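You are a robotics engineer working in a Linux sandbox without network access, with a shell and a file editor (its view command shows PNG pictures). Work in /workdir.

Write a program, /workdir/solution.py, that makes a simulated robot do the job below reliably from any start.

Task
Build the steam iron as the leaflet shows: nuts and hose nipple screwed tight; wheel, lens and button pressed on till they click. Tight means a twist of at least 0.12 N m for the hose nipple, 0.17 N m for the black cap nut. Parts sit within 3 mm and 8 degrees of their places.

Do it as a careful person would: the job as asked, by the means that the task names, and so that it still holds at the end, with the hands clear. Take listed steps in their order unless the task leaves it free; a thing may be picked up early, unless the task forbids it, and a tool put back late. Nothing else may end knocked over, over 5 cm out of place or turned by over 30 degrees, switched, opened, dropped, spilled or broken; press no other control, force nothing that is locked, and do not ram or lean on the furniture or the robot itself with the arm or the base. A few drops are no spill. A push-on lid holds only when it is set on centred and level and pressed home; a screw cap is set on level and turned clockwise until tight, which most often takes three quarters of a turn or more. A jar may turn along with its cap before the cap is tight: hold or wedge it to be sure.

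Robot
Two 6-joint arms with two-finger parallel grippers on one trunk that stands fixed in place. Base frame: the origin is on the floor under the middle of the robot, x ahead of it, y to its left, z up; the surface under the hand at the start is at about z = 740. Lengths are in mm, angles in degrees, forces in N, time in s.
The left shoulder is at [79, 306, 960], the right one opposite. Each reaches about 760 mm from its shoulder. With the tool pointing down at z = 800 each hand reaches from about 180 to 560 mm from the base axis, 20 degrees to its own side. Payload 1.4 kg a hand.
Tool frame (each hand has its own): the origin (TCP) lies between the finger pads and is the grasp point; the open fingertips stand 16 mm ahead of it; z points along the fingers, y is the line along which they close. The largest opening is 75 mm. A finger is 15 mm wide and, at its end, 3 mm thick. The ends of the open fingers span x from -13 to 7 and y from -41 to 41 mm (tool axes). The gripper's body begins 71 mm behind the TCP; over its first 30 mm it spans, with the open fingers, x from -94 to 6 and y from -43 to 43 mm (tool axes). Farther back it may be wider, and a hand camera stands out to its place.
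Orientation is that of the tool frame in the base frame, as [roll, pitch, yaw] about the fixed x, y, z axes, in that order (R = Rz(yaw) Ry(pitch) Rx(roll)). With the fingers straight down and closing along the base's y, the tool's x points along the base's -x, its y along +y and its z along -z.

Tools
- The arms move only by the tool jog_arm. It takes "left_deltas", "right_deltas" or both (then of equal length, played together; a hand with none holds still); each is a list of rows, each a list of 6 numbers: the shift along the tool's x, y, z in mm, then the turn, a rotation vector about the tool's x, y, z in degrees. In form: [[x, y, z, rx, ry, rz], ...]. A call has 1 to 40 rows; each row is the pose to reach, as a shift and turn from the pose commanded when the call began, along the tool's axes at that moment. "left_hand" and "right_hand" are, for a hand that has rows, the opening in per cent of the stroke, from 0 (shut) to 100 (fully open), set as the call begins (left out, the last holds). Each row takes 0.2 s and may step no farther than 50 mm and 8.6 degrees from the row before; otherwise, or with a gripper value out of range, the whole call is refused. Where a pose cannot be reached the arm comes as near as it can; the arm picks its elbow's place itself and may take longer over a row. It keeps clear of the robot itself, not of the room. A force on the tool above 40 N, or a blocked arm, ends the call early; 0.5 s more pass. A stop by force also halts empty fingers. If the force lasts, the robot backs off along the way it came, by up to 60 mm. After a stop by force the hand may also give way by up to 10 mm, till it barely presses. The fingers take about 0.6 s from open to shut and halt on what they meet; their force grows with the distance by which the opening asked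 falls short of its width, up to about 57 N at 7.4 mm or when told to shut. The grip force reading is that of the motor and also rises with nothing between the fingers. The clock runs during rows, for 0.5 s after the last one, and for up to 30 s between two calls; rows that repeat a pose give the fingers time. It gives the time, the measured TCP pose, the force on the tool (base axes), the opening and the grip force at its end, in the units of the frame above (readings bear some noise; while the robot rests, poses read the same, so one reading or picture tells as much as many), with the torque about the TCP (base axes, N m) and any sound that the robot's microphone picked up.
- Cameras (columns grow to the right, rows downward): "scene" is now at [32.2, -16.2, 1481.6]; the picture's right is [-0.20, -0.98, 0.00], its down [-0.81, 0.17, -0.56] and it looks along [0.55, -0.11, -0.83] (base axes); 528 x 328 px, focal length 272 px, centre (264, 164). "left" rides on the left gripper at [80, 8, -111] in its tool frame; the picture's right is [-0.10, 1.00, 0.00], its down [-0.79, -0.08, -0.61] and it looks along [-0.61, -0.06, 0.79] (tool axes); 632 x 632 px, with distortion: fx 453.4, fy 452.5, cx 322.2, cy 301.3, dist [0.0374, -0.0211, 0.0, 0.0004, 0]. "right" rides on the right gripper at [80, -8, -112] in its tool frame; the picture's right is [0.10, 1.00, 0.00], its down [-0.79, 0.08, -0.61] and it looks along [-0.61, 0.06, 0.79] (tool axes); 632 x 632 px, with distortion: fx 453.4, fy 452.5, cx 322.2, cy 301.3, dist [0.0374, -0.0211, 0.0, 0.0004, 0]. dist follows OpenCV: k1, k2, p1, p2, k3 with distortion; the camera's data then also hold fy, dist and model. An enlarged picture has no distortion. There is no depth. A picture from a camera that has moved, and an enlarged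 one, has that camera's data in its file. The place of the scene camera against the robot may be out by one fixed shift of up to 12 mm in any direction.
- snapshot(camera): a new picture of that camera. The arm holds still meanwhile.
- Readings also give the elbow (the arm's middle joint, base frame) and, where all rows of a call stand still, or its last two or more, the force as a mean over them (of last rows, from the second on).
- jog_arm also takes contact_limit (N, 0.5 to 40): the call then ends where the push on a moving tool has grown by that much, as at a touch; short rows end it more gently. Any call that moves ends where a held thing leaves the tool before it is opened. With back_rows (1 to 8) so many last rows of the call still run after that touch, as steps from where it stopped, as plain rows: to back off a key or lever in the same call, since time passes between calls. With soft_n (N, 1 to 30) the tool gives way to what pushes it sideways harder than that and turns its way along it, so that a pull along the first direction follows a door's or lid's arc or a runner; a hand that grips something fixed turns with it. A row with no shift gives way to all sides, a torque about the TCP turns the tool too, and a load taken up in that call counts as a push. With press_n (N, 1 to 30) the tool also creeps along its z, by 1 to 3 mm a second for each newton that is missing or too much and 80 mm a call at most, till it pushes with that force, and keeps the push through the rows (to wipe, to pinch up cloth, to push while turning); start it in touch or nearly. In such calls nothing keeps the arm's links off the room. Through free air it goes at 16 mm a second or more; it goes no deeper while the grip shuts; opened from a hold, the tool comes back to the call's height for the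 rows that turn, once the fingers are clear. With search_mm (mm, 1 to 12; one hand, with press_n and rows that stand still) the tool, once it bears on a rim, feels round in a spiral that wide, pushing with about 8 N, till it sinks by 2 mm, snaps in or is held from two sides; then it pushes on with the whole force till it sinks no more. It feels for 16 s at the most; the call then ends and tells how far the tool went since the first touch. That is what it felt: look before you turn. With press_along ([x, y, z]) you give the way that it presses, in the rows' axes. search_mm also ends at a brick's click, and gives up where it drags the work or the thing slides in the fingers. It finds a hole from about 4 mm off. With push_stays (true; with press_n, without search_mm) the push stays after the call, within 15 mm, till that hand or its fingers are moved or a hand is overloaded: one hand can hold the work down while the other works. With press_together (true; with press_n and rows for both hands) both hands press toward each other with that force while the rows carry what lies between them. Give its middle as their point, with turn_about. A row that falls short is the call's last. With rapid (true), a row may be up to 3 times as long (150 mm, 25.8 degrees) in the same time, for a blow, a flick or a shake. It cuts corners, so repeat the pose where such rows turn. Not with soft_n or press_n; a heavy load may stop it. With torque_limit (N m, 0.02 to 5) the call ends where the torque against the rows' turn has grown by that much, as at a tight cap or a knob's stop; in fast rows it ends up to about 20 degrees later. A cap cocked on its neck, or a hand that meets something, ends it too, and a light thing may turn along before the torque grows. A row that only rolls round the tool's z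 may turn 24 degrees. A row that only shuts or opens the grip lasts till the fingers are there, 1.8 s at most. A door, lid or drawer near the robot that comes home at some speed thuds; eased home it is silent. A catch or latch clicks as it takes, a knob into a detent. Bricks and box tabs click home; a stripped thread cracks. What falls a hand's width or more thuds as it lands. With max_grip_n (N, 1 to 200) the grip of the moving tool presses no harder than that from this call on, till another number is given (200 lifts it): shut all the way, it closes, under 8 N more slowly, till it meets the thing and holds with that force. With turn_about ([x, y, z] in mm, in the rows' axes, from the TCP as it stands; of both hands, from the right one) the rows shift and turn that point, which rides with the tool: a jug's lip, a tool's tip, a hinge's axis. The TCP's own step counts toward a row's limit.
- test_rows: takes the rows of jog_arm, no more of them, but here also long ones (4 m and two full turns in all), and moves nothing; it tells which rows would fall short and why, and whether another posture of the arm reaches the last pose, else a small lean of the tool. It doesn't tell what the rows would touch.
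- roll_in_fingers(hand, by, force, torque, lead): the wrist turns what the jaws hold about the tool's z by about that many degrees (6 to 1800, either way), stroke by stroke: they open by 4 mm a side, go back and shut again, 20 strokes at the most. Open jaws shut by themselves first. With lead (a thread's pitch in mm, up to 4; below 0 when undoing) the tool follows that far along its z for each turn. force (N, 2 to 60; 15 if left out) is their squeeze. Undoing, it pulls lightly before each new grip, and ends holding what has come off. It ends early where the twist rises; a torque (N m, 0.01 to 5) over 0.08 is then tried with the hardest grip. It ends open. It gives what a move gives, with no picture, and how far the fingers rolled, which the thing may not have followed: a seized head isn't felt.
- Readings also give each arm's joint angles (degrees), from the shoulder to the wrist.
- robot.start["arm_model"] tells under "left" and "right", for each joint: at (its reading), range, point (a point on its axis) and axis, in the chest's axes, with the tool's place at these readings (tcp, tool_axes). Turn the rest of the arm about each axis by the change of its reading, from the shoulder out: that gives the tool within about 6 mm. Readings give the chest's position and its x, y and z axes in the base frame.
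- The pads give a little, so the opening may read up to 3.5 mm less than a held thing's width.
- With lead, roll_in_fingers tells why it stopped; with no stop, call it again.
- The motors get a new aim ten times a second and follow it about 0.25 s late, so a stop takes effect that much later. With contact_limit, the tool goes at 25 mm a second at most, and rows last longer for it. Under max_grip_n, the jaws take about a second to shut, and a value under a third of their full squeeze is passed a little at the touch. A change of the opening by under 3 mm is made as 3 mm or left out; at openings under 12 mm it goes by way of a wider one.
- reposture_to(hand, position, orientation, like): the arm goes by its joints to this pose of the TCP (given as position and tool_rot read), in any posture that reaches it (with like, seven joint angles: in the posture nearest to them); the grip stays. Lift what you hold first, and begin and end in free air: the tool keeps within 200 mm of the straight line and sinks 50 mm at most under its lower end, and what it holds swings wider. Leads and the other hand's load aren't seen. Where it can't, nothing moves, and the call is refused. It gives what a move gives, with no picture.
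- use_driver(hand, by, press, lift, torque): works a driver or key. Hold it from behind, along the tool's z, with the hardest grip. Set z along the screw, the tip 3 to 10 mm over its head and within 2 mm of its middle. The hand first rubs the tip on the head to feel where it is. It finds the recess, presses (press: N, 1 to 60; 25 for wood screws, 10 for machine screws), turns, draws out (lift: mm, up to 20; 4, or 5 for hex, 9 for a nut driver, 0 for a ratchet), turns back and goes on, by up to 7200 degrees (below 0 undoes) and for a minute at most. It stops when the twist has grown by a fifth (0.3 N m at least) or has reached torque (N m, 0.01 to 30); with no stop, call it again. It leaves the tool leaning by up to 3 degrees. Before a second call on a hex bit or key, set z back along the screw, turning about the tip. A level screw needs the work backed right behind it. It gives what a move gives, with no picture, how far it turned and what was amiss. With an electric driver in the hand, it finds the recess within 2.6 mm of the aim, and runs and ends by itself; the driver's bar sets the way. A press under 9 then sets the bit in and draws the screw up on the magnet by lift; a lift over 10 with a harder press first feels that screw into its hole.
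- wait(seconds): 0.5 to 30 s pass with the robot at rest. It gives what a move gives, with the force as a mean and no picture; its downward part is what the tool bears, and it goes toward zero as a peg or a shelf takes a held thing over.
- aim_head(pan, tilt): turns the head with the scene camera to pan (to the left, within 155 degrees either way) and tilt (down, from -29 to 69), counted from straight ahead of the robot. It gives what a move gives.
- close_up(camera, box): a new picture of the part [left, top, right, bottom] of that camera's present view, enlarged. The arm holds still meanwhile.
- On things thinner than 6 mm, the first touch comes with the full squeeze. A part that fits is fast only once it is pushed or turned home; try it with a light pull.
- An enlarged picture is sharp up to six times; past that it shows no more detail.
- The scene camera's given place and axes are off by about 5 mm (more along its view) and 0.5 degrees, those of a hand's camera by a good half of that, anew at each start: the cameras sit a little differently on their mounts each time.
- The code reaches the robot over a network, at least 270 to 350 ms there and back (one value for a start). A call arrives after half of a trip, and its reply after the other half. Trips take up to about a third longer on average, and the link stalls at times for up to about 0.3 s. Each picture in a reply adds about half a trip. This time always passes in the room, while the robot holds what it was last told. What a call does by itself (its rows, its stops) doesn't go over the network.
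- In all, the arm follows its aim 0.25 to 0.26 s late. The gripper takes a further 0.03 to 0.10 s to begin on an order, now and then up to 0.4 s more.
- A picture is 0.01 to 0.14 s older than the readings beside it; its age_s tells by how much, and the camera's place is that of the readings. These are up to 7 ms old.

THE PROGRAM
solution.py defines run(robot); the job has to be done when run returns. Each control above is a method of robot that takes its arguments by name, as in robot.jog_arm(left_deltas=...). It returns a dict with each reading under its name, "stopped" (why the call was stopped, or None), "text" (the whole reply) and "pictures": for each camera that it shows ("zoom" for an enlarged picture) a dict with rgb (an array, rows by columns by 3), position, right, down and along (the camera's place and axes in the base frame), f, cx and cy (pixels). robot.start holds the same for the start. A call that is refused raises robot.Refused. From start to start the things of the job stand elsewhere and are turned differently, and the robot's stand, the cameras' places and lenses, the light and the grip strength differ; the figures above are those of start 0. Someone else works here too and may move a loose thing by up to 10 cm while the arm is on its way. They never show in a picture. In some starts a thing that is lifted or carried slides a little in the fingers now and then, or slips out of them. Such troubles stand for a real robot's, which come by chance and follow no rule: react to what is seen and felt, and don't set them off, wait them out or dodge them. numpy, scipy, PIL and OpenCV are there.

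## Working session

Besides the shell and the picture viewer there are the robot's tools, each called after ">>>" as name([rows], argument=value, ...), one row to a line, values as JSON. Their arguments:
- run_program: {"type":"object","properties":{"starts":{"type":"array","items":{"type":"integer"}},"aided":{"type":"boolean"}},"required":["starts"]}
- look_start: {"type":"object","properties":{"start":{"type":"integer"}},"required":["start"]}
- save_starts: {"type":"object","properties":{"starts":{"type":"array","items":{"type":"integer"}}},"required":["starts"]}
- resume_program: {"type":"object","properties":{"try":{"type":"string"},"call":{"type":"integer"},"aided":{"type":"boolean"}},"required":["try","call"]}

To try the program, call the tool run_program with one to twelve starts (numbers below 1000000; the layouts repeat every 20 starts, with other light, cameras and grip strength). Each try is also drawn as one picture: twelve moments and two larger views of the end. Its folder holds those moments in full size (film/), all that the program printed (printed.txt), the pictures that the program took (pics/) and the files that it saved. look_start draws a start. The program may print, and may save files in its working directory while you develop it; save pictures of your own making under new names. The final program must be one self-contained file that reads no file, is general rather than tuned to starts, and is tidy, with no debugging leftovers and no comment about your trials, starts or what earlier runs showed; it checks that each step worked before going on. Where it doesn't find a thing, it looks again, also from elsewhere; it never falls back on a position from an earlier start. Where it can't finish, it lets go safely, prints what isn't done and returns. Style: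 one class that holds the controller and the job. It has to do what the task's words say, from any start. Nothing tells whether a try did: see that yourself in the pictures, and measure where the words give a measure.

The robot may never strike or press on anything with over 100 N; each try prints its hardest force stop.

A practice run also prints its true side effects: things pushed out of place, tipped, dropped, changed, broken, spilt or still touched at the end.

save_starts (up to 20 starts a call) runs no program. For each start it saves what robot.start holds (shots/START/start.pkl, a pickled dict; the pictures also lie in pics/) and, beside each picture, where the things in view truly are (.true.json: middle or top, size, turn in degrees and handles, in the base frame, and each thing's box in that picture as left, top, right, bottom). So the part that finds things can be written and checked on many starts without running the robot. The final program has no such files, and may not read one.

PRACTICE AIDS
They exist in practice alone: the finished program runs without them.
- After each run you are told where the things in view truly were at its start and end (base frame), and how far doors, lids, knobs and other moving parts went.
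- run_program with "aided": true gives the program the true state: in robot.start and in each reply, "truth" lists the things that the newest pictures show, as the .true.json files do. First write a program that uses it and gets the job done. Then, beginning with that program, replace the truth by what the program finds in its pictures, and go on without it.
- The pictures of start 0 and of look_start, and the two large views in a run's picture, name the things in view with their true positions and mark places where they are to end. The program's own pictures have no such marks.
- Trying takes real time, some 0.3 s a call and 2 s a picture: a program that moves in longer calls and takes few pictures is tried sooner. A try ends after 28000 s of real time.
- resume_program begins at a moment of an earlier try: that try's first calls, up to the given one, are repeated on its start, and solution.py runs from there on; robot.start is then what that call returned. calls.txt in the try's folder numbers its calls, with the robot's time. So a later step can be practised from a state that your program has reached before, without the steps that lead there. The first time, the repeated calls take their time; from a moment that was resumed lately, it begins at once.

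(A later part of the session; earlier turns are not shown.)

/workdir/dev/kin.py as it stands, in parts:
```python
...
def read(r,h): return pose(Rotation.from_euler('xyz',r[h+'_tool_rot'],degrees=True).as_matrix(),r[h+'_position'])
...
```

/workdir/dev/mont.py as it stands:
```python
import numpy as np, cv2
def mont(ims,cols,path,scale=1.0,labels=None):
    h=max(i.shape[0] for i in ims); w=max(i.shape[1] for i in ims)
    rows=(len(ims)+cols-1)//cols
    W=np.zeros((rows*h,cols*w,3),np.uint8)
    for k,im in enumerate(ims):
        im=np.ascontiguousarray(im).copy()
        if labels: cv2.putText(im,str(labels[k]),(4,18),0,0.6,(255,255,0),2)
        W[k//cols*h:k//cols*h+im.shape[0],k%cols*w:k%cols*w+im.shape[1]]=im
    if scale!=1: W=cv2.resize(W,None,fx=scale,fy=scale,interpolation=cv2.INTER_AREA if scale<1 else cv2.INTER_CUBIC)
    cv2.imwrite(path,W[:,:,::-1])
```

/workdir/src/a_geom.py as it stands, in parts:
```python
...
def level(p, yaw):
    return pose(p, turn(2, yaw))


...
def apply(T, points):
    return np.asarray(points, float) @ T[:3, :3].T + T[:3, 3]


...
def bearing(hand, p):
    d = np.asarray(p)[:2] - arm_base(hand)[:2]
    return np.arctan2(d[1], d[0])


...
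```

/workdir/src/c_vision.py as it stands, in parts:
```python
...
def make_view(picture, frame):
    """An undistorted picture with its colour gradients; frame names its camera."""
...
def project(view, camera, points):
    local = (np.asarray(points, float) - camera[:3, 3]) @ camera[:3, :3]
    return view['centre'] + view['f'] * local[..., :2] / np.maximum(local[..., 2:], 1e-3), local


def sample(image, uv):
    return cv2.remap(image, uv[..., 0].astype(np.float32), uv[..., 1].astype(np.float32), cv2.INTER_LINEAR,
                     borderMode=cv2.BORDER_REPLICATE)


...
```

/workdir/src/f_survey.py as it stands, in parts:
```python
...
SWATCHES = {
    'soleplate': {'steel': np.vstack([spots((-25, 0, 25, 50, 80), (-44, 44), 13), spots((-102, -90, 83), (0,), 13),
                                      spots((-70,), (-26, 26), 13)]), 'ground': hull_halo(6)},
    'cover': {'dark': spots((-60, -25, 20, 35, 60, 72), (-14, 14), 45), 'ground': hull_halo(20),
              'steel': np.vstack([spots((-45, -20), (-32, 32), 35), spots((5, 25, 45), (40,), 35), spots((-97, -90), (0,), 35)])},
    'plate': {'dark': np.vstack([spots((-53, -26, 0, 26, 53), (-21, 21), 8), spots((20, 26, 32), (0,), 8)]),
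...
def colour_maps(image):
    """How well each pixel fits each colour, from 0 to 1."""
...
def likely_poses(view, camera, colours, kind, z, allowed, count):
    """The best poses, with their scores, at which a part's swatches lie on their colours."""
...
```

```bash
cd /workdir && cat src/e_parts.py src/f_survey.py /tmp/t.py dev/lib.py
```

```text
# ----------------------------------------------------------------------------- the parts
# Each part stands on z = 0. The long ones have their origin between the studs and x towards the heel.

TABLE, TRAY_FLOOR, TRAY_RIM = 740.0, 744.0, 756.0
STUD_X, STUD_TOP = 47.5, 140.7
SOLE_TOP, PAD_TOP, PLATE_TOP, STRIP_TOP, POST_TOP, HANDLE_TOP = 12.9, 21.5, 29.3, 58.2, 103.2, 125.2
FUSE_X, LENS_X, BUTTON_X, STUB = -25.9, -70.4, -74.3, (66.6, 34.8)


def hull_outline(nose, corner, heel, half_widths):
    return mirrored([(nose, 0)] + list(zip((-100, -80, -60, -40, -20, 0, 20, 45, 70, corner, heel), half_widths)))


def stud_holes(r, z):
    return join(ring(r, z, -STUD_X), ring(r, z, STUD_X))


def soleplate_shape():
    outline = hull_outline(-115.7, 87.6, 91.4, (12.8, 26.5, 37.3, 45.5, 50.9, 54.0, 54.9, 54.5, 53.5, 52.0, 48.1))
    pad = mirrored([(-40.5 - 21.3 * np.cos(a), 21.3 * np.sin(a)) for a in np.linspace(0, np.pi / 2, 5)] + [(57.9, 21.3)])
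    stud = [(2.9, PAD_TOP), (2.9, 119.1), (2.9, STUD_TOP - 0.9), (2.0, STUD_TOP)]
    return join(slab(outline, 1.1, SOLE_TOP), slab(pad, SOLE_TOP, PAD_TOP, False),
                *(lathe(stud, x, creases=(0, 1, 3)) for x in (-STUD_X, STUD_X)))


def element_shape():
    tube = [(60, 28, 4)] + [(-42 - 28 * np.sin(a), 28 * np.cos(a), 4) for a in np.linspace(0, np.pi, 9)] + [(60, -28, 4)]
    return join(*(rod(a, b, 4.1) for a, b in zip(tube, tube[1:])), block(60, 76, 33.3, 0, 19.2),
                *(lathe([(2.9, 19.2), (2.9, 22)], 68, y) for y in (-22.3, 22.3)))


def cover_shape():
    outline = hull_outline(-111.0, 84.9, 88.7, (9.3, 23.0, 33.6, 42.5, 48.0, 51.1, 52.1, 51.6, 50.7, 49.4, 45.6))
    label = raised([(7.5, -42.9), (67.4, -42.9), (67.4, -27.1), (7.5, -27.1)], 35.5)
    return join(slab(outline, 0, 35.5, False), block(-79.2, 77.3, 18.85, 35.5, 45.3), wire(label, True),
                stud_holes(3.8, 45.3), ring(5.85, 45.3), lathe([(4, 45.3), (4, 50.2), (2.9, 51.4)], LENS_X),
                lathe([(7.7, 35.5), (7.7, 45.8), (3.85, 45.8), (3.85, 53.5), (3, 54.6)], *STUB, creases=(0, 1, 2, 4)))


SHAPES = {
    'soleplate': soleplate_shape(),
    'element': element_shape(),
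    'plate': join(block(-57.35, 57.35, 25.85, 0.3, 7.8), stud_holes(3.5, 7.8), ring(6.5, 7.8, FUSE_X), ring(12.95, 7.8)),
    'cover': cover_shape(),
    'handle': join(bar(-85.4, 67.3, 13.9, 22, 4.6), stud_holes(3.5, 22), lathe([(4, 22), (4, 27), (3.1, 28)], BUTTON_X)),
    'fuse': lathe([(5.9, 0.6), (5.9, 4), (5.7, 4), (5.7, 16.8), (5.9, 16.8), (5.9, 19.7), (5, 20.9)], creases=(0, 1, 4, 5, 6)),
    'thermostat': lathe([(12.45, 0), (12.45, 5.5), (12.45, 18.6), (11.6, 19.4), (4.5, 19.4), (4.5, 36.8), (3, 36.8),
                         (3, 44), (2, 45)], creases=(0, 1, 2, 4, 5, 8)),
    'spacer': join(lathe([(8, 0), (8, 15.5)]), ring(3.5, 14.8)),
    'wheel': join(lathe([(15.5, 0), (15.5, 12.3), (14.7, 13.7)]), ring(9.85, 14)),
    'lens': lathe([(7, 0), (7, 10.8), (5, 12.9)]),
    'nipple': join(lathe([(10.1, 0), (10.1, 12), (5.15, 12), (5.15, 21), (6.2, 22), (6.2, 26.9), (4.6, 28.6)],
                         creases=(0, 1, 2, 4, 5, 6)), ring(2.1, 28.6)),
    'post': join(lathe([(8.45, 0), (8.45, 45)]), ring(3.5, 44.5)),
    'washer': join(lathe([(9.3, 0), (9.3, 2.6)]), ring(3.5, 2.6)),
    'nut': lathe([(11.2, 0), (11.2, 15.6), (8.5, 18.2)]),
    'button': lathe([(7.7, 0), (7.7, 11), (5.75, 13)]),
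}


# ----------------------------------------------------------------------------- finding the parts from above

MAP_X, MAP_Y = (150.0, 900.0), (-720.0, 720.0)
LONG = ('soleplate', 'cover', 'plate', 'handle', 'element')

# Ranges of log(red / green), log(blue / green) and log brightness, counted from those of the bench.
COLOURS = {
    'table': ((-0.06, 0.06), (-0.06, 0.08), (-1.0, 0.5)),
    'tray': ((-0.15, 0.06), (0.25, 0.6), (-0.7, 0.6)),
    'steel': ((0.14, 0.28), (0.03, 0.18), (-0.4, 0.9)),
    'white': ((0.12, 0.32), (-0.02, 0.17), (0.5, 2.0)),
    'dark': ((0.12, 0.3), (0.05, 0.24), (-3.0, -0.3)),
    'black': ((-0.08, 0.26), (0.08, 0.45), (-3.0, -0.8)),
    'red': ((1.05, 3.0), (-0.4, 0.5), (-1.5, 0.6)),
    'brown': ((0.55, 1.0), (-0.16, 0.12), (-1.0, 0.2)),
    'copper': ((0.52, 0.8), (-0.4, -0.12), (-0.6, 0.7)),
    'cork': ((0.4, 0.54), (-0.42, -0.22), (-0.3, 0.7)),
    'yellow': ((0.3, 0.6), (-3.5, -1.1), (-0.35, 0.8)),
    'brass': ((0.15, 0.75), (-3.0, -0.5), (-2.0, -0.4)),
    'green': ((-0.8, -0.3), (-0.5, -0.12), (-1.3, 0.3)),
}


def spots(xs, ys, z):
    return cuboid(xs, ys, (z,))


def halo(r, height):
    """Points beside a round part that is seen from the side of -x."""
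    points = circle(r + 3.5, 0, 12)
    points[points[:, 0] > 1, 2] = height
    return np.vstack([points, spots((0,), (-r - 3.5, r + 3.5), height / 2)])


def hull_halo(z):
    return raised(hull_outline(-127, 96, 101, (23, 36, 47, 55, 60, 63, 64, 64, 63, 61, 25)), z)


# Where each part shows which colour; the first colour is the one that is sought.
SWATCHES = {
    'soleplate': {'steel': np.vstack([spots((-25, 0, 25, 50, 80), (-44, 44), 13), spots((-102, -90, 83), (0,), 13),
                                      spots((-70,), (-26, 26), 13)]), 'ground': hull_halo(6)},
    'cover': {'dark': spots((-60, -25, 20, 35, 60, 72), (-14, 14), 45), 'ground': hull_halo(20),
              'steel': np.vstack([spots((-45, -20), (-32, 32), 35), spots((5, 25, 45), (40,), 35), spots((-97, -90), (0,), 35)])},
    'plate': {'dark': np.vstack([spots((-53, -26, 0, 26, 53), (-21, 21), 8), spots((20, 26, 32), (0,), 8)]),
              'ground': np.vstack([spots((-50, 0, 50), (-33, 33), 4), spots((-64, 64), (-20, 20), 4), spots((0, FUSE_X), (0,), 6)])},
    'handle': {'cork': spots((-81, -60, -30, 0, 30, 62), (-8, 8), 22),
               'ground': np.vstack([spots((-70, -10, 50), (-24, 24), 11), spots((-96, 78), (-8, 8), 11)])},
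    'element': {'copper': np.vstack([spots((-40, -10, 20, 45), (-28, 28), 6), spots((-62,), (-19, 19), 6), [(-70, 0, 6)]]),
                'white': spots((68,), (-29, -10, 10, 29), 19), 'ground': spots((-30, 0, 30), (-40, -15, 15, 40), 2)},
    'thermostat': {'green': np.array([(-12, 0, 12), (-9, 8, 12), (-9, -8, 12), (-8, 0, 19), (0, 9, 19), (0, -9, 19)]),
                   'ground': halo(12.5, 19)},
    'wheel': {'dark': circle(12.5, 14, 8), 'steel': circle(6, 14, 6), 'ground': halo(15.5, 13)},
    'post': {'black': cuboid((-7,), (-4, 4), (6, 18, 30, 39)), 'dark': circle(6, 45, 6), 'ground': halo(8.5, 45)},
    'nut': {'dark': np.vstack([circle(7, 18, 6), [(0, 0, 18)]]), 'black': spots((-10,), (-4, 4), 7), 'ground': halo(11.2, 16)},
    'nipple': {'brass': np.vstack([circle(7.5, 12, 6), [(-10, 0, 6), (-5, 0, 18)]]), 'ground': halo(10.2, 29)},
    'spacer': {'white': circle(5.8, 15.5, 8), 'ground': halo(8, 15.5)},
    'lens': {'yellow': circle(3.5, 13, 6), 'ground': halo(7, 12)},
    'button': {'red': circle(4, 13, 6), 'ground': halo(7.7, 12)},
    'fuse': {'brown': cuboid((-5.3,), (-2, 2), (8, 12)), 'steel': circle(2, 21, 4), 'ground': halo(6, 21)},
    'washer': {'steel': circle(6.5, 2.6, 10), 'ground': circle(14, 0, 12)},
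}


def camera_pose(picture):
    u, _, v = np.linalg.svd(np.c_[picture['right'], picture['down'], picture['along']])
    return pose(picture['position'], u @ v)


def map_points(rows, columns, z=TRAY_FLOOR):
    return np.stack(np.broadcast_arrays(MAP_X[1] - rows, MAP_Y[1] - columns, z), -1)


def table_map(pictures):
    """Joins head pictures to one that looks straight down, a pixel to a mm at the trays' floor, and gives its camera."""
    eye = camera_pose(pictures[0])[:3, 3]
    floor = map_points(*np.mgrid[:MAP_X[1] - MAP_X[0], :MAP_Y[1] - MAP_Y[0]])
    total, weights = np.zeros(floor.shape, np.float32), np.full(floor.shape[:2], 1e-6, np.float32)
    for picture in pictures:
        local = apply(inverse(camera_pose(picture)), floor)
        uv = local[..., :2] / local[..., 2:] * picture['f'] + [picture['cx'] - 0.5, picture['cy'] - 0.5]
        weight = np.minimum(uv, picture['rgb'].shape[1::-1] - uv - 1).min(2).clip(0, 30)
        total += weight[..., None] * sample(np.asarray(picture['rgb'], np.float32), uv)
        weights += weight
    return ({'rgb': total / weights[..., None], 'f': eye[2] - TRAY_FLOOR, 'cx': MAP_Y[1] - eye[1] + 0.5,
             'cy': MAP_X[1] - eye[0] + 0.5}, pose(eye, np.array([[0, -1, 0], [-1, 0, 0], [0, 0, -1.0]])))


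def colour_maps(image):
    """How well each pixel fits each colour, from 0 to 1."""
    logs = np.log(image + 4)
    tone = np.dstack([logs[..., 0] - logs[..., 1], logs[..., 2] - logs[..., 1], logs.mean(2)])
    tone -= np.median(tone[(tone[..., 0] < -0.1) & (tone[..., 1] < tone[..., 0] + 0.33) & (tone[..., 2] > 3)], 0)

    def match(ranges):
        miss = [np.maximum(np.maximum(low - tone[..., k], tone[..., k] - high), 0) / soft
                for k, ((low, high), soft) in enumerate(zip(ranges, (0.04, 0.05, 0.12)))]
        return np.exp(-sum(m * m for m in miss))

    def smooth(values):
        return cv2.GaussianBlur(cv2.resize(values, None, fx=0.1, fy=0.1, interpolation=cv2.INTER_AREA), (0, 0), 2.5)

    ground = np.maximum(match(COLOURS['table']), match(COLOURS['tray']))
    tone[..., 2] -= cv2.resize(smooth(ground * (tone[..., 2] - 0.05)) / (smooth(ground) + 0.02), ground.shape[::-1])
    maps = {name: match(ranges) for name, ranges in COLOURS.items()}
    return dict(maps, ground=np.maximum(maps['table'], maps['tray']))


def likely_poses(view, camera, colours, kind, z, allowed, count):
    """The best poses, with their scores, at which a part's swatches lie on their colours."""
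    swatches = SWATCHES[kind]
    key, points = next(iter(swatches.items()))
    stride, size = (4, 41) if kind in LONG else (1, 7)
    near = cv2.blur(colours[key] * allowed, (size * (2 if kind == 'element' else 1),) * 2) > 0.08
    rows, columns = (stride * k for k in np.nonzero((near & allowed)[::stride, ::stride]))
    if not len(rows):
        return []
    eye = camera[:3, 3]
    places = eye + (map_points(rows, columns) - eye) * (eye[2] - z - points[0, 2]) / (eye[2] - TRAY_FLOOR)
    places[:, 2] = z
    away = np.arctan2(places[:, 1] - eye[1], places[:, 0] - eye[0])
    yaws = [np.full(len(places), a) for a in np.radians(np.arange(0, 360, 6))] if kind in LONG else [away]
    scores = np.ones((len(yaws), len(places)))
    for score, yaw in zip(scores, yaws):
        for colour, points in swatches.items():
            keep = np.flatnonzero(score > 0.15)[:32000]
            if len(keep):
                turned = np.exp(1j * yaw[keep])[:, None] * (points[:, 0] + 1j * points[:, 1])
                world = places[keep, None] + np.dstack([turned.real, turned.imag, 0 * turned.real + points[:, 2]])
                score[keep] *= 0.05 + 0.95 * sample(colours[colour], project(view, camera, world)[0]).mean(1)
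    found = []
    while len(found) < count and scores.max() > 0.15:
        k, i = np.unravel_index(scores.argmax(), scores.shape)
        found.append((scores[k, i], level(places[i], yaws[k][i])))
        alike = np.abs(wrap(np.array(yaws) - yaws[k][i])) < 1.0
        scores[alike & (np.linalg.norm(places - places[i], axis=1) < (40 if kind in LONG else 15))] = 0
    return found


def cover_up(mask, view, camera, T, shape):
    """Clears the pixels that a body takes up."""
    outline = cv2.convexHull(project(view, camera, apply(T, shape['skin']))[0].astype(np.float32))
    cv2.fillConvexPoly(mask, outline.round().astype(np.int32), 0)


def blobs(mask, closing, least):
    """The outlines of the large patches of a mask."""
    mask = cv2.morphologyEx(mask.astype(np.uint8), cv2.MORPH_OPEN, np.ones((3, 3), np.uint8))
    mask = cv2.morphologyEx(mask, cv2.MORPH_CLOSE, np.ones((closing, closing), np.uint8))
    outlines = cv2.findContours(mask, cv2.RETR_EXTERNAL, cv2.CHAIN_APPROX_NONE)[0]
    return [outline[:, 0] for outline in outlines if cv2.contourArea(outline) > least]


TRAY_SIZE = np.array([160.0, 133.0])
TRAY = make_shape(hulls=[cuboid((s * 152, s * 160), (-133, 133), (0, 16)) for s in (1, -1)]
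                  + [cuboid((-160, 160), (s * 125, s * 133), (0, 16)) for s in (1, -1)])
RIB = make_shape(hulls=[cuboid((-12, 12), (-4, 4), (-8, 0))])
LEAFLET = make_shape(hulls=[np.vstack([spots((0, 193), (-215, 215), 0), spots((96,), (-215, 215), 266)])])


def find_trays(colours, eye):
    """The trays' poses, with x along their longer side."""
    poses = []
    for outline in blobs(colours['tray'] > 0.6, 5, 35000):
        corners = map_points(*cv2.boxPoints(cv2.minAreaRect(outline)).T[::-1])
        corners = eye + (corners - eye) * (eye[2] - TRAY_RIM + 4) / (eye[2] - TRAY_FLOOR)
        side = max(corners[1] - corners[0], corners[2] - corners[1], key=np.linalg.norm)
        poses.append(level([*corners.mean(0)[:2], TABLE], np.arctan2(side[1], side[0])))
    return poses


def near_edge(outline):
    """The middle and the direction, away from the robot, of a patch's edge on the robot's side."""
    lowest = np.zeros(outline[:, 0].max() + 1)
    np.maximum.at(lowest, outline[:, 0], outline[:, 1])
    columns = np.flatnonzero(lowest > np.median(lowest[lowest > 0]) - 45)
    points = map_points(lowest[columns], columns)[:, :2]
    dx, dy, x, y = cv2.fitLine(points.astype(np.float32), cv2.DIST_WELSCH, 0, 0.01, 0.01).ravel()
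    middle = np.mean(points[[0, -1], 1])
    return level((x + (middle - y) * dx / dy, middle, TABLE), np.arctan(-dx / dy))
import sys; sys.path.insert(0,'/workdir/dev')
import time; t0=time.time()
from lib import *
print('import',time.time()-t0)
M=pickle.load(open('maps.pkl','rb')); ims=[]
CNT=dict(spacer=2,post=2,nut=2,washer=2)
for s,(m,C) in M.items():
    t0=time.time(); v=make_view(m,'cam'); col=colour_maps(v['image']); im=m['rgb'].copy()
    bench=max(blobs(col['ground']>.5,9,1e5),key=len); mask=np.zeros(im.shape[:2],'u1'); cv2.fillConvexPoly(mask,cv2.convexHull(bench),1)
    trays=find_trays(col,C[:3,3]); E=near_edge(bench)
    lf=[b for b in blobs((np.maximum(col['white'],col['steel'])>.5)&(mask>0),15,8000) if b[:,1].min()<100]
    L=near_edge(max(lf,key=len)); cv2.fillPoly(mask,[max(lf,key=len)],0)
    print(s,'edge',E[:2,3],np.degrees(yaw_of(E)).round(1),'leaf',L[:2,3],np.degrees(yaw_of(L)).round(1),[(T[:2,3].round(),np.degrees(yaw_of(T)).round()) for T in trays])
    for T,sh in [(T,TRAY) for T in trays]+[(L,LEAFLET)]:
        for u in project(v,C,apply(T,sh['skin']))[0]: cv2.circle(im,tuple(u.round().astype(int)),1,(255,255,0),-1)
    out=''
    for k in SWATCHES:
        res=[]
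        for sc,T in likely_poses(v,C,col,k,740 if k=='soleplate' else 752 if k=='washer' else 744,mask>0,CNT.get(k,1)+2):
            big=k in LONG
            fr,su,_=fit({'cam':(None,C),'b':(None,T)},{'b':SHAPES[k]},[(v,'b')],{'b':[4,4,.01,1e-4,1e-4,.05 if big else 1e-4]},[(v,['b'],8,np.radians([-3,0,3]) if big else (0,))],blur=1.5)
            res.append((sc*su[0][0],sc,su[0][0],fr['b'][1]))
        res.sort(key=lambda r:-r[0]); out+=' %s:'%k[:4]+','.join('%.2f*%.2f'%r[1:3] for r in res[:CNT.get(k,1)+1])
        for r in res[:CNT.get(k,1)]:
            cover_up(mask,v,C,r[3],SHAPES[k])
            for u in project(v,C,apply(r[3],SHAPES[k]['skin']))[0]: im[int(u[1]+.5),int(u[0]+.5)]=(255,0,255)
    print('   ',out,round(time.time()-t0,1)); ims.append(im)
mont(ims[:4],2,'/tmp/a.png',0.68)
import sys,glob,pickle,json,time
sys.path.insert(0,'/workdir/dev')
for f in sorted(glob.glob('/workdir/src/[a-f]_*.py')): exec(compile(open(f).read(),f,'exec'),globals())
from mont import mont
np.set_printoptions(precision=2,suppress=True,linewidth=200)
def cam_pose(p):
    U,_,V=np.linalg.svd(np.c_[p['right'],p['down'],p['along']]); return pose(p['position'],U@V)
def read_pose(r,h): return pose(r[h+'_position'],Rotation.from_euler('xyz',r[h+'_tool_rot'],degrees=True).as_matrix())
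def undist(p):
    if 'dist' not in p: return p
    K=np.array([[p['f'],0,p['cx']-.5],[0,p['fy'],p['cy']-.5],[0,0,1]]); q=dict(p); q['rgb']=cv2.undistort(p['rgb'],K,np.array(p['dist'])); del q['dist']; return q
def draw(frames,shapes,view,names,gamma=.7,spacing=5):
    im=(255*(np.clip(view['image'],0,255)/255)**gamma).astype('u1')
    for n in names:
        e=model_edges(frames,shapes,view,n,spacing)
        if not len(e[0]): continue
        uv,nr,_,_=edge_geometry(frames,view,n,*e[1:]); o,c=edge_candidates(view,uv,nr,3); ok=((np.abs(o)<1.5)*c).max(1)>0.05
        for (u,v),k in zip(uv,ok): cv2.circle(im,(int(round(u*16)),int(round(v*16))),14,(0,255,0) if k else (255,0,255),-1,cv2.LINE_AA,4)
    return im
```

```bash
cd /workdir && ls runs/ | tr '\n' ' ' ; ls shots | tr '\n' ' '; ls runs/006_start*/ | head -30; ls pics | head -20; cat solution.py | head -80; cat shots/1/pics/000_scene.true.json | python3 -c "
import json,sys
d=json.load(sys.stdin); print(json.dumps(d)[:3500])"
```

```text
002_start7 003_start7 005_start1 005_start15 005_start9 006_start1 006_start21 006_start41 007_start0 007_start10 007_start11 007_start13 007_start15 007_start17 007_start2 007_start4 007_start6 007_start8 0 1 10 1011 11 12 13 14 15 16 17 18 19 2 26 3 31 4 5 51 6 7 8 9 runs/006_start1/:
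calls.txt
data.pkl
film
film.png
pics
printed.txt
solution.py

runs/006_start21/:
calls.txt
data.pkl
film
film.png
pics
printed.txt
solution.py

runs/006_start41/:
calls.txt
data.pkl
film
film.png
pics
printed.txt
solution.py
"""Builds the steam iron with two soft arms, guided by shape models that are fitted to camera pictures."""
import cv2
import numpy as np
from scipy.spatial import ConvexHull
from scipy.spatial.transform import Rotation

# ----------------------------------------------------------------------------- poses and arms (mm, radians)

SIDE = {'left': 1.0, 'right': -1.0}
UPPER_ARM, FOREARM, FOREARM_BEND, WRIST = 264.0, 252.24, np.radians(13.76), 74.0
HAND = np.array([43.7, 0.0, 166.2])
JOINT_LOW = np.radians([-140, -80, 16, -86, -80, -117])
JOINT_HIGH = np.radians([140, 116, 170, 86, 80, 117])
UP = np.array([0.0, 0.0, 1.0])


def turn(axis, angle):
    """Rotation matrix about the x, y or z axis (0, 1, 2)."""
    i, j = (axis + 1) % 3, (axis + 2) % 3
    R = np.eye(3)
    R[i, i] = R[j, j] = np.cos(angle)
    R[j, i] = np.sin(angle)
    R[i, j] = -R[j, i]
    return R


def pose(p=(0, 0, 0), R=None):
    T = np.eye(4)
    T[:3, 3] = p
    if R is not None:
        T[:3, :3] = R
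    return T


def level(p, yaw):
    return pose(p, turn(2, yaw))


def inverse(T):
    return pose(-T[:3, :3].T @ T[:3, 3], T[:3, :3].T)


def apply(T, points):
    return np.asarray(points, float) @ T[:3, :3].T + T[:3, 3]


def twist_pose(twist):
    return pose(twist[:3], Rotation.from_rotvec(twist[3:]).as_matrix())


def pose_twist(T):
    return np.r_[T[:3, 3], Rotation.from_matrix(T[:3, :3]).as_rotvec()]


def yaw_of(T):
    return np.arctan2(T[1, 0], T[0, 0])


def lean_of(T):
    return np.arccos(np.clip(T[2, 2], -1, 1))


def wrap(angle):
    return (angle + np.pi) % (2 * np.pi) - np.pi


def unit(v):
    return v / np.maximum(np.linalg.norm(v, axis=-1, keepdims=True), 1e-12)


def tool_pose(p, yaw, tilt=0.0):
    """Fingers down with the camera looking along yaw; tilt swings the fingertips that way."""
    return pose(p, turn(2, yaw) @ turn(1, np.pi - tilt))


def arm_base(hand):
    return np.array([60.0, 300.0 * SIDE[hand], 960.1])


def bearing(hand, p):
{"time_s": 0.0, "things": [{"name": "soleplate", "centre": [348.0, -3.0, 811.0], "size": [210.0, 112.0, 142.0], "yaw": -11.0, "tilt": 0, "foot_top_z": [740.0, 881.0], "box": [250, 132, 290, 207]}, {"name": "heating element", "centre": [459.0, 340.0, 755.0], "size": [149.0, 67.0, 25.0], "yaw": -82.0, "tilt": 0, "foot_top_z": [742.0, 767.0], "box": [138, 132, 185, 150]}, {"name": "pressure plate", "centre": [367.0, 338.0, 748.0], "size": [115.0, 52.0, 8.0], "yaw": -82.0, "tilt": 0, "foot_top_z": [744.0, 752.0], "box": [135, 157, 175, 177]}, {"name": "thermostat", "centre": [501.0, 235.0, 767.0], "size": [25.0, 25.0, 45.0], "yaw": -69.0, "tilt": 0, "foot_top_z": [744.0, 789.0]}, {"name": "thermal fuse", "centre": [394.0, 224.0, 754.0], "size": [12.0, 12.0, 21.0], "yaw": -82.0, "tilt": 0, "foot_top_z": [744.0,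 765.0]}, {"name": "steel cover", "centre": [446.0, -254.0, 771.0], "size": [202.0, 106.0, 55.0], "yaw": -84.0, "tilt": 0, "foot_top_z": [744.0, 798.0], "box": [316, 125, 386, 160]}, {"name": "cork handle", "centre": [334.0, -241.0, 758.0], "size": [153.0, 28.0, 28.0], "yaw": -84.0, "tilt": 0, "foot_top_z": [744.0, 772.0], "box": [322, 170, 375, 185]}, {"name": "white spacer", "centre": [293.0, 376.0, 752.0], "size": [16.0, 15.0, 16.0], "yaw": -82.0, "tilt": 0, "foot_top_z": [744.0, 760.0], "box": [134, 185, 141, 192]}, {"name": "handle post", "centre": [248.0, -194.0, 766.0], "size": [17.0, 16.0, 45.0], "yaw": -84.0, "tilt": 0, "foot_top_z": [744.0, 789.0], "box": [332, 198, 342, 209]}, {"name": "washer", "centre": [249.0, -320.0, 753.0], "size": [19.0, 18.0, 3.0], "yaw": -84.0, "tilt": 0, "foot_top_z": [752.0, 755.0], "box": [376, 202, 383, 209]}, {"name": "white spacer", "centre": [238.0, 369.0, 752.0], "size": [16.0, 15.0, 16.0], "yaw": -82.0, "tilt": 0, "foot_top_z": [744.0, 760.0], "box": [132, 203, 140, 210]}, {"name": "handle post", "centre": [255.0, -254.0, 766.0], "size": [17.0, 16.0, 45.0], "yaw": -84.0, "tilt": 0, "foot_top_z": [744.0, 789.0], "box": [352, 196, 363, 207]}, {"name": "washer", "centre": [255.0, -372.0, 753.0], "size": [19.0, 18.0, 3.0], "yaw": -84.0, "tilt": 0, "foot_top_z": [752.0, 755.0], "box": [394, 200, 401, 207]}, {"name": "black cap nut", "centre": [245.0, 294.0, 753.0], "size": [23.0, 23.0, 18.0], "yaw": 98.0, "tilt": 0, "foot_top_z": [744.0, 762.0], "box": [158, 200, 168, 209]}, {"name": "black cap nut", "centre": [255.0, 220.0, 753.0], "size": [23.0, 23.0, 18.0], "yaw": 98.0, "tilt": 0, "foot_top_z": [744.0, 762.0], "box": [185, 197, 194, 206]}, {"name": "thermostat wheel", "centre": [326.0, 209.0, 751.0], "size": [32.0, 32.0, 14.0],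 "yaw": 98.0, "tilt": 0, "foot_top_z": [744.0, 758.0], "box": [190, 173, 202, 185]}]}
```

View /tmp/a.png

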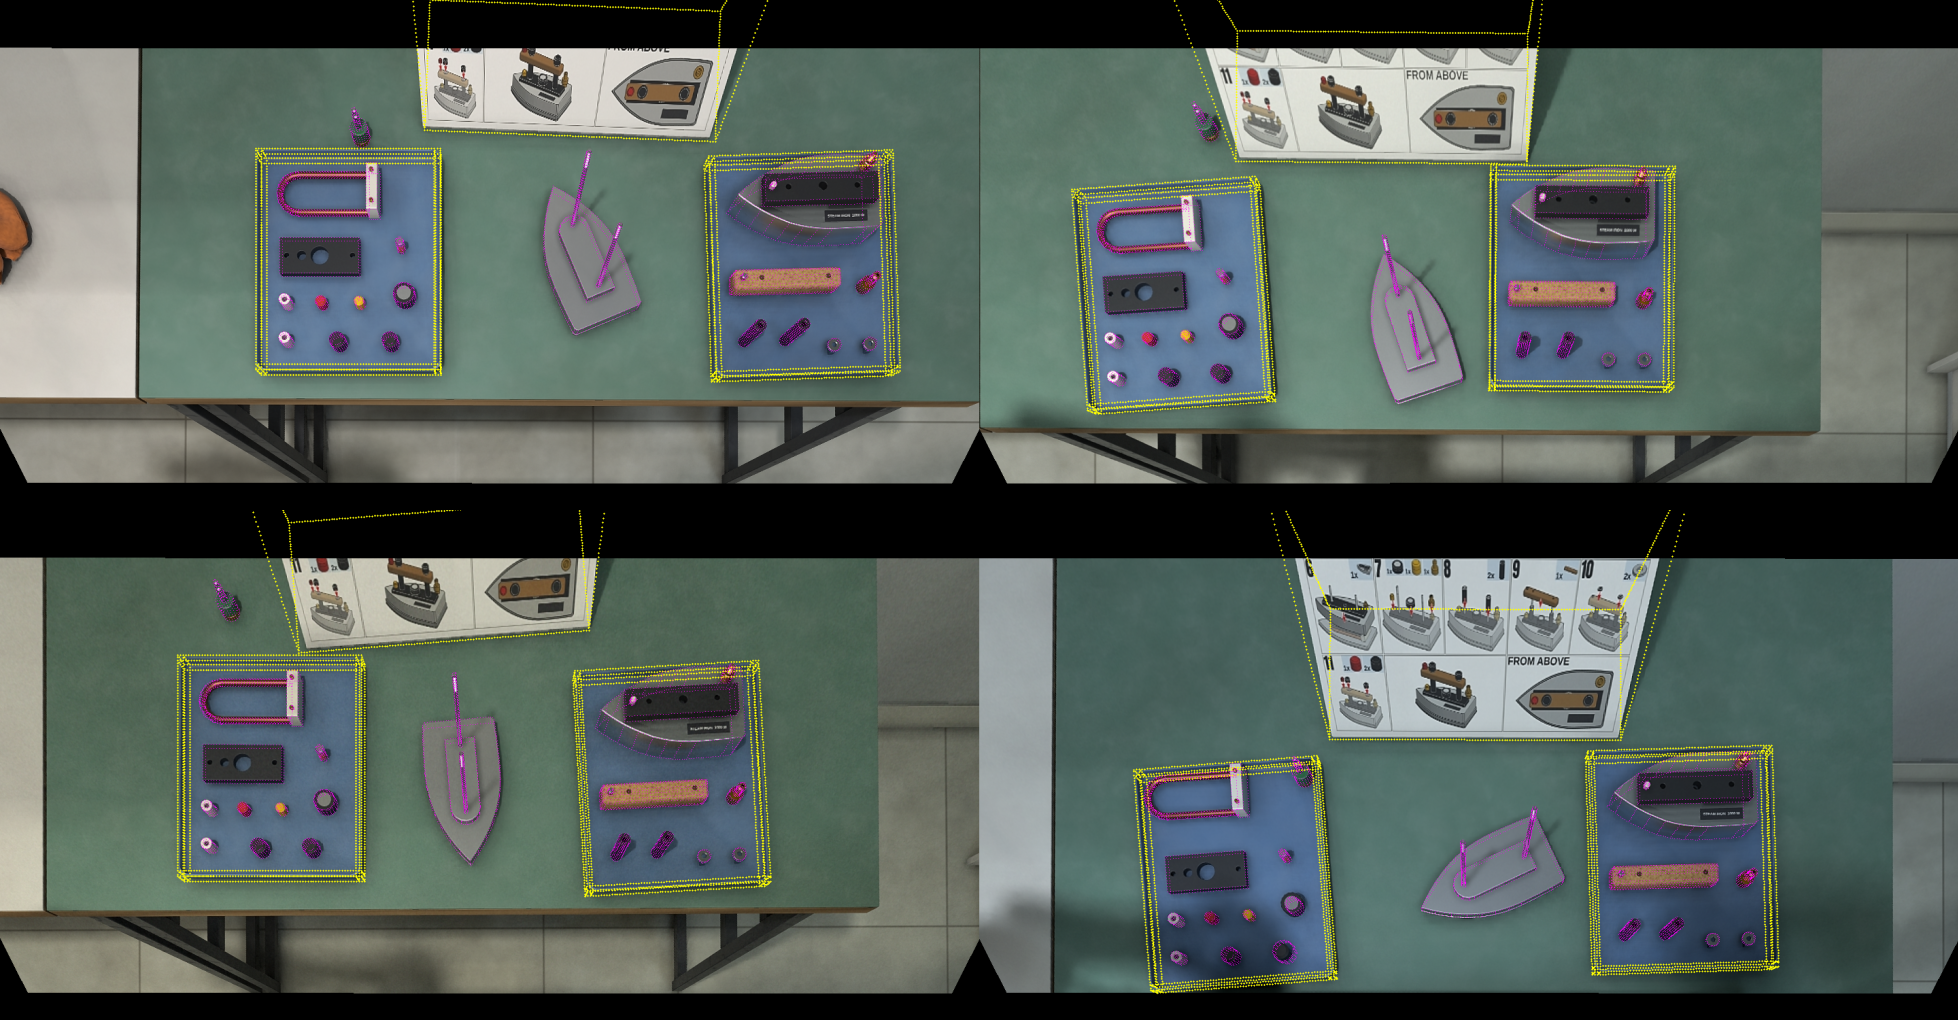

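```bash
cd /workdir/dev && cat mk_maps.py mont.py && cat > /tmp/w.py <<'EOF'
import sys; sys.path.insert(0,'/workdir/dev')
from lib import *
M=pickle.load(open('maps.pkl','rb')); ims=[]
def tone_of(image):
    logs = np.log(image + 4)
    tone = np.dstack([logs[..., 0] - logs[..., 1], logs[..., 2] - logs[..., 1], logs.mean(2)])
    tone -= np.median(tone[(tone[..., 0] < -0.1) & (tone[..., 1] < tone[..., 0] + 0.33) & (tone[..., 2] > 3)], 0)
    return tone
for s,(m,C) in M.items():
    v=make_view(m,'cam'); col=colour_maps(v['image']); t=tone_of(v['image'])
    res=likely_poses(v,C,col,'wheel',744,np.ones(t.shape[:2],bool),3)
    for sc,T in res[:1]:
        out=[]
        for c,p in SWATCHES['wheel'].items():
            uv=project(v,C,apply(T,p))[0][None]
            out.append((c,sample(col[c],uv).mean().round(2),np.median(sample(t.astype('f4'),uv)[0],0)))
        print(s,round(sc,2),T[:2,3],out)
        u=project(v,C,T[:3,3])[0].astype(int); ims.append(cv2.resize(m['rgb'][u[1]-35:u[1]+25,u[0]-30:u[0]+30],None,fx=4,fy=4))
m,C=M[6]; ims.append(cv2.resize(m['rgb'][:400,900:1400],(240,240)))
mont(ims,5,'/tmp/a.png',1)
EOF
python3 /tmp/w.py
```

```text
from lib import *
M={}
for f in sorted(glob.glob('/workdir/runs/007_start*/data.pkl')):
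    s=int(f.split('start')[1].split('/')[0]); pics,log=pickle.load(open(f,'rb'))
    m,C=table_map([p for k,p in pics.items() if k!='full']); m['rgb']=m['rgb'].round().astype('u1'); M[s]=(m,C)
pickle.dump(M,open('maps.pkl','wb'))
import numpy as np, cv2
def mont(ims,cols,path,scale=1.0,labels=None):
    h=max(i.shape[0] for i in ims); w=max(i.shape[1] for i in ims)
    rows=(len(ims)+cols-1)//cols
    W=np.zeros((rows*h,cols*w,3),np.uint8)
    for k,im in enumerate(ims):
        im=np.ascontiguousarray(im).copy()
        if labels: cv2.putText(im,str(labels[k]),(4,18),0,0.6,(255,255,0),2)
        W[k//cols*h:k//cols*h+im.shape[0],k%cols*w:k%cols*w+im.shape[1]]=im
    if scale!=1: W=cv2.resize(W,None,fx=scale,fy=scale,interpolation=cv2.INTER_AREA if scale<1 else cv2.INTER_CUBIC)
    cv2.imwrite(path,W[:,:,::-1])
0 1.0 [613.69 294.28] [('dark', np.float32(0.04), array([ 0.14,  0.27, -0.16], dtype=float32)), ('steel', np.float32(0.0), array([ 0.37,  0.09, -0.57], dtype=float32)), ('ground', np.float32(0.67), array([ 0.02,  0.34, -0.  ], dtype=float32))]
10 1.0 [491.06 353.14] [('dark', np.float32(0.07), array([0.01, 0.34, 0.15], dtype=float32)), ('steel', np.float32(0.32), array([0.15, 0.24, 0.14], dtype=float32)), ('ground', np.float32(1.0), array([-0.01,  0.34,  0.2 ], dtype=float32))]
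13 1.0 [840.28  78.47] [('dark', np.float32(0.25), array([ 0.22,  0.16, -3.14], dtype=float32)), ('steel', np.float32(0.0), array([ 0.22,  0.16, -3.14], dtype=float32)), ('ground', np.float32(0.0), array([ 0.22,  0.16, -3.14], dtype=float32))]
15 1.0 [840.29  78.48] [('dark', np.float32(0.44), array([ 0.29,  0.05, -3.11], dtype=float32)), ('steel', np.float32(0.0), array([ 0.29,  0.05, -3.11], dtype=float32)), ('ground', np.float32(0.0), array([ 0.29,  0.05, -3.11], dtype=float32))]
17 1.0 [840.29  78.48] [('dark', np.float32(0.45), array([ 0.16,  0.18, -3.11], dtype=float32)), ('steel', np.float32(0.0), array([ 0.16,  0.18, -3.11], dtype=float32)), ('ground', np.float32(0.0), array([ 0.16,  0.18, -3.11], dtype=float32))]
2 1.0 [600.93 125.57] [('dark', np.float32(0.01), array([-0.  , -0.01,  0.08], dtype=float32)), ('steel', np.float32(0.18), array([ 0.01, -0.  ,  0.09], dtype=float32)), ('ground', np.float32(1.0), array([-0.01, -0.  ,  0.09], dtype=float32))]
4 1.0 [686.27 197.17] [('dark', np.float32(0.31), array([0.23, 0.07, 0.42], dtype=float32)), ('steel', np.float32(0.04), array([ 0.25,  0.03, -0.64], dtype=float32)), ('ground', np.float32(0.0), array([ 0.23,  0.07, -0.08], dtype=float32))]
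6 1.0 [840.28  78.48] [('dark', np.float32(0.37), array([ 0.21,  0.14, -3.17], dtype=float32)), ('steel', np.float32(0.0), array([ 0.21,  0.14, -3.17], dtype=float32)), ('ground', np.float32(0.0), array([ 0.21,  0.14, -3.17], dtype=float32))]
8 1.0 [840.28  78.47] [('dark', np.float32(0.41), array([ 0.25,  0.13, -3.17], dtype=float32)), ('steel', np.float32(0.0), array([ 0.25,  0.13, -3.17], dtype=float32)), ('ground', np.float32(0.0), array([ 0.25,  0.13, -3.17], dtype=float32))]
```

View /tmp/a.png

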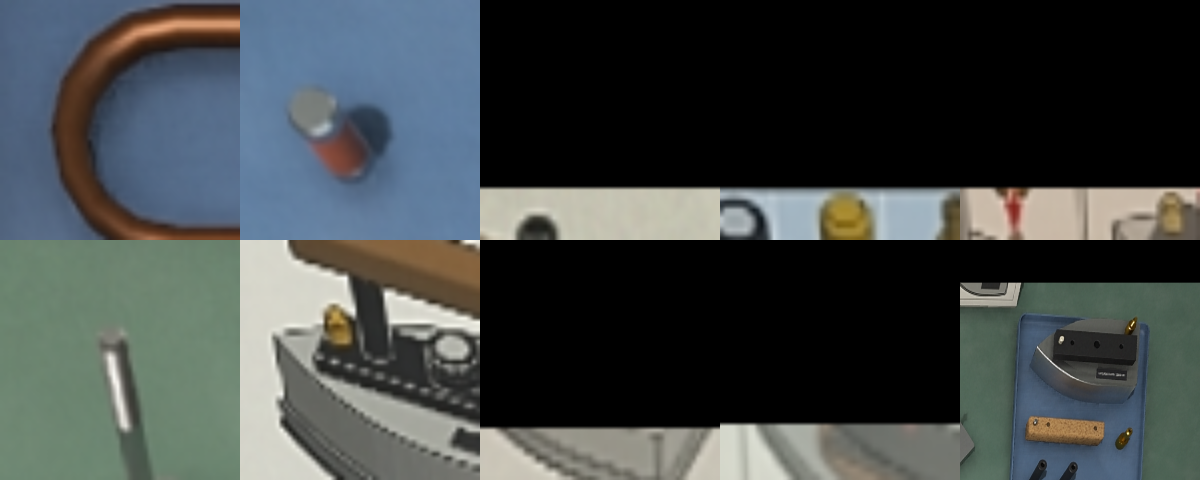

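```bash
cd /workdir/dev && python3 - <<'EOF'
import re
p='/workdir/src/f_survey.py'; s=open(p).read()
s=s.replace("""            keep = np.flatnonzero(score > 0.15)[:32000]
            if len(keep):
                turned = np.exp(1j * yaw[keep])[:, None] * (points[:, 0] + 1j * points[:, 1])
                world = places[keep, None] + np.dstack([turned.real, turned.imag, 0 * turned.real + points[:, 2]])
                score[keep] *= 0.05 + 0.95 * sample(colours[colour], project(view, camera, world)[0]).mean(1)
""","""            keep = np.flatnonzero(score > 0.15)
            turned = np.exp(1j * yaw[keep])[:, None] * (points[:, 0] + 1j * points[:, 1])
            world = places[keep, None] + np.stack(np.broadcast_arrays(turned.real, turned.imag, points[:, 2]), -1)
            uv = project(view, camera, world)[0].round().astype(int).clip(0, np.array(allowed.shape[::-1]) - 1)
            score[keep] *= 0.05 + 0.95 * colours[colour][uv[..., 1], uv[..., 0]].mean(1)
""").replace("TRAY_SIZE = np.array([160.0, 133.0])\n","")
open(p,'w').write(s)
EOF
cat > /tmp/w.py <<'EOF'
import sys; sys.path.insert(0,'/workdir/dev')
from lib import *
M=pickle.load(open('maps.pkl','rb')); ims=[]
def tone_of(image):
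    logs = np.log(image + 4)
    tone = np.dstack([logs[..., 0] - logs[..., 1], logs[..., 2] - logs[..., 1], logs.mean(2)])
    tone -= np.median(tone[(tone[..., 0] < -0.1) & (tone[..., 1] < tone[..., 0] + 0.33) & (tone[..., 2] > 3)], 0)
    return tone
for s,(m,C) in M.items():
    th={}
    for f in glob.glob(f'/workdir/shots/{s}/pics/*.true.json'):
        for t in json.load(open(f))['things']: th[t['name']]=t
    if 'thermostat wheel' not in th: print(s,'none'); continue
    v=make_view(m,'cam'); col=colour_maps(v['image']); t=tone_of(v['image'])
    T=level([*th['thermostat wheel']['centre'][:2],744],0)
    fr,su,_=fit({'cam':(None,C),'b':(None,T)},{'b':SHAPES['wheel']},[(v,'b')],{'b':[14,14,.01,1e-4,1e-4,1e-4]},[(v,['b'],28,(0,))],blur=1.5)
    T=fr['b'][1]; T=level(T[:3,3],bearing('left',T[:3,3]+[0,300,0]))
    out=[]
    for c,p in SWATCHES['wheel'].items():
        uv=project(v,C,apply(T,p))[0][None]
        out.append((c,float(sample(col[c],uv).mean().round(2)),np.median(sample(t.astype('f4'),uv)[0],0).tolist()))
    print(s,su,[(a,b,np.round(c,2).tolist()) for a,b,c in out])
    u=project(v,C,T[:3,3])[0].astype(int); ims.append(cv2.resize(m['rgb'][u[1]-35:u[1]+25,u[0]-30:u[0]+30],None,fx=3,fy=3))
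mont(ims,9,'/tmp/a.png',1)
EOF
python3 /tmp/w.py
```

```text
0 [(0.7725626140219483, 69)] [('dark', 1.0, [0.22, 0.13, -0.59]), ('steel', 1.0, [0.21, 0.09, 0.32]), ('ground', 1.0, [0.02, 0.34, 0.11])]
10 [(0.7932816865831039, 72)] [('dark', 1.0, [0.21, 0.14, -0.55]), ('steel', 1.0, [0.21, 0.09, 0.3]), ('ground', 1.0, [0.01, 0.34, 0.11])]
13 [(0.8072072080288532, 72)] [('dark', 1.0, [0.19, 0.13, -0.62]), ('steel', 1.0, [0.21, 0.09, 0.29]), ('ground', 1.0, [0.01, 0.34, 0.08])]
15 [(0.8189113123102507, 69)] [('dark', 1.0, [0.21, 0.14, -0.52]), ('steel', 1.0, [0.22, 0.09, 0.32]), ('ground', 1.0, [0.02, 0.33, 0.09])]
17 [(0.7940601066753736, 69)] [('dark', 1.0, [0.22, 0.13, -0.51]), ('steel', 1.0, [0.21, 0.09, 0.37]), ('ground', 1.0, [0.02, 0.33, 0.18])]
2 [(0.7927512808750086, 72)] [('dark', 1.0, [0.21, 0.13, -0.52]), ('steel', 1.0, [0.21, 0.1, 0.31]), ('ground', 0.9200000166893005, [0.01, 0.33, 0.11])]
4 [(0.8131165203446764, 71)] [('dark', 1.0, [0.21, 0.13, -0.57]), ('steel', 1.0, [0.21, 0.09, 0.27]), ('ground', 1.0, [0.01, 0.34, 0.08])]
6 [(0.8273466921407914, 71)] [('dark', 1.0, [0.19, 0.14, -0.61]), ('steel', 1.0, [0.2, 0.09, 0.3]), ('ground', 1.0, [0.02, 0.34, 0.13])]
8 [(0.760658793508747, 68)] [('dark', 1.0, [0.2, 0.14, -0.46]), ('steel', 1.0, [0.21, 0.09, 0.37]), ('ground', 1.0, [0.02, 0.33, 0.2])]
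```

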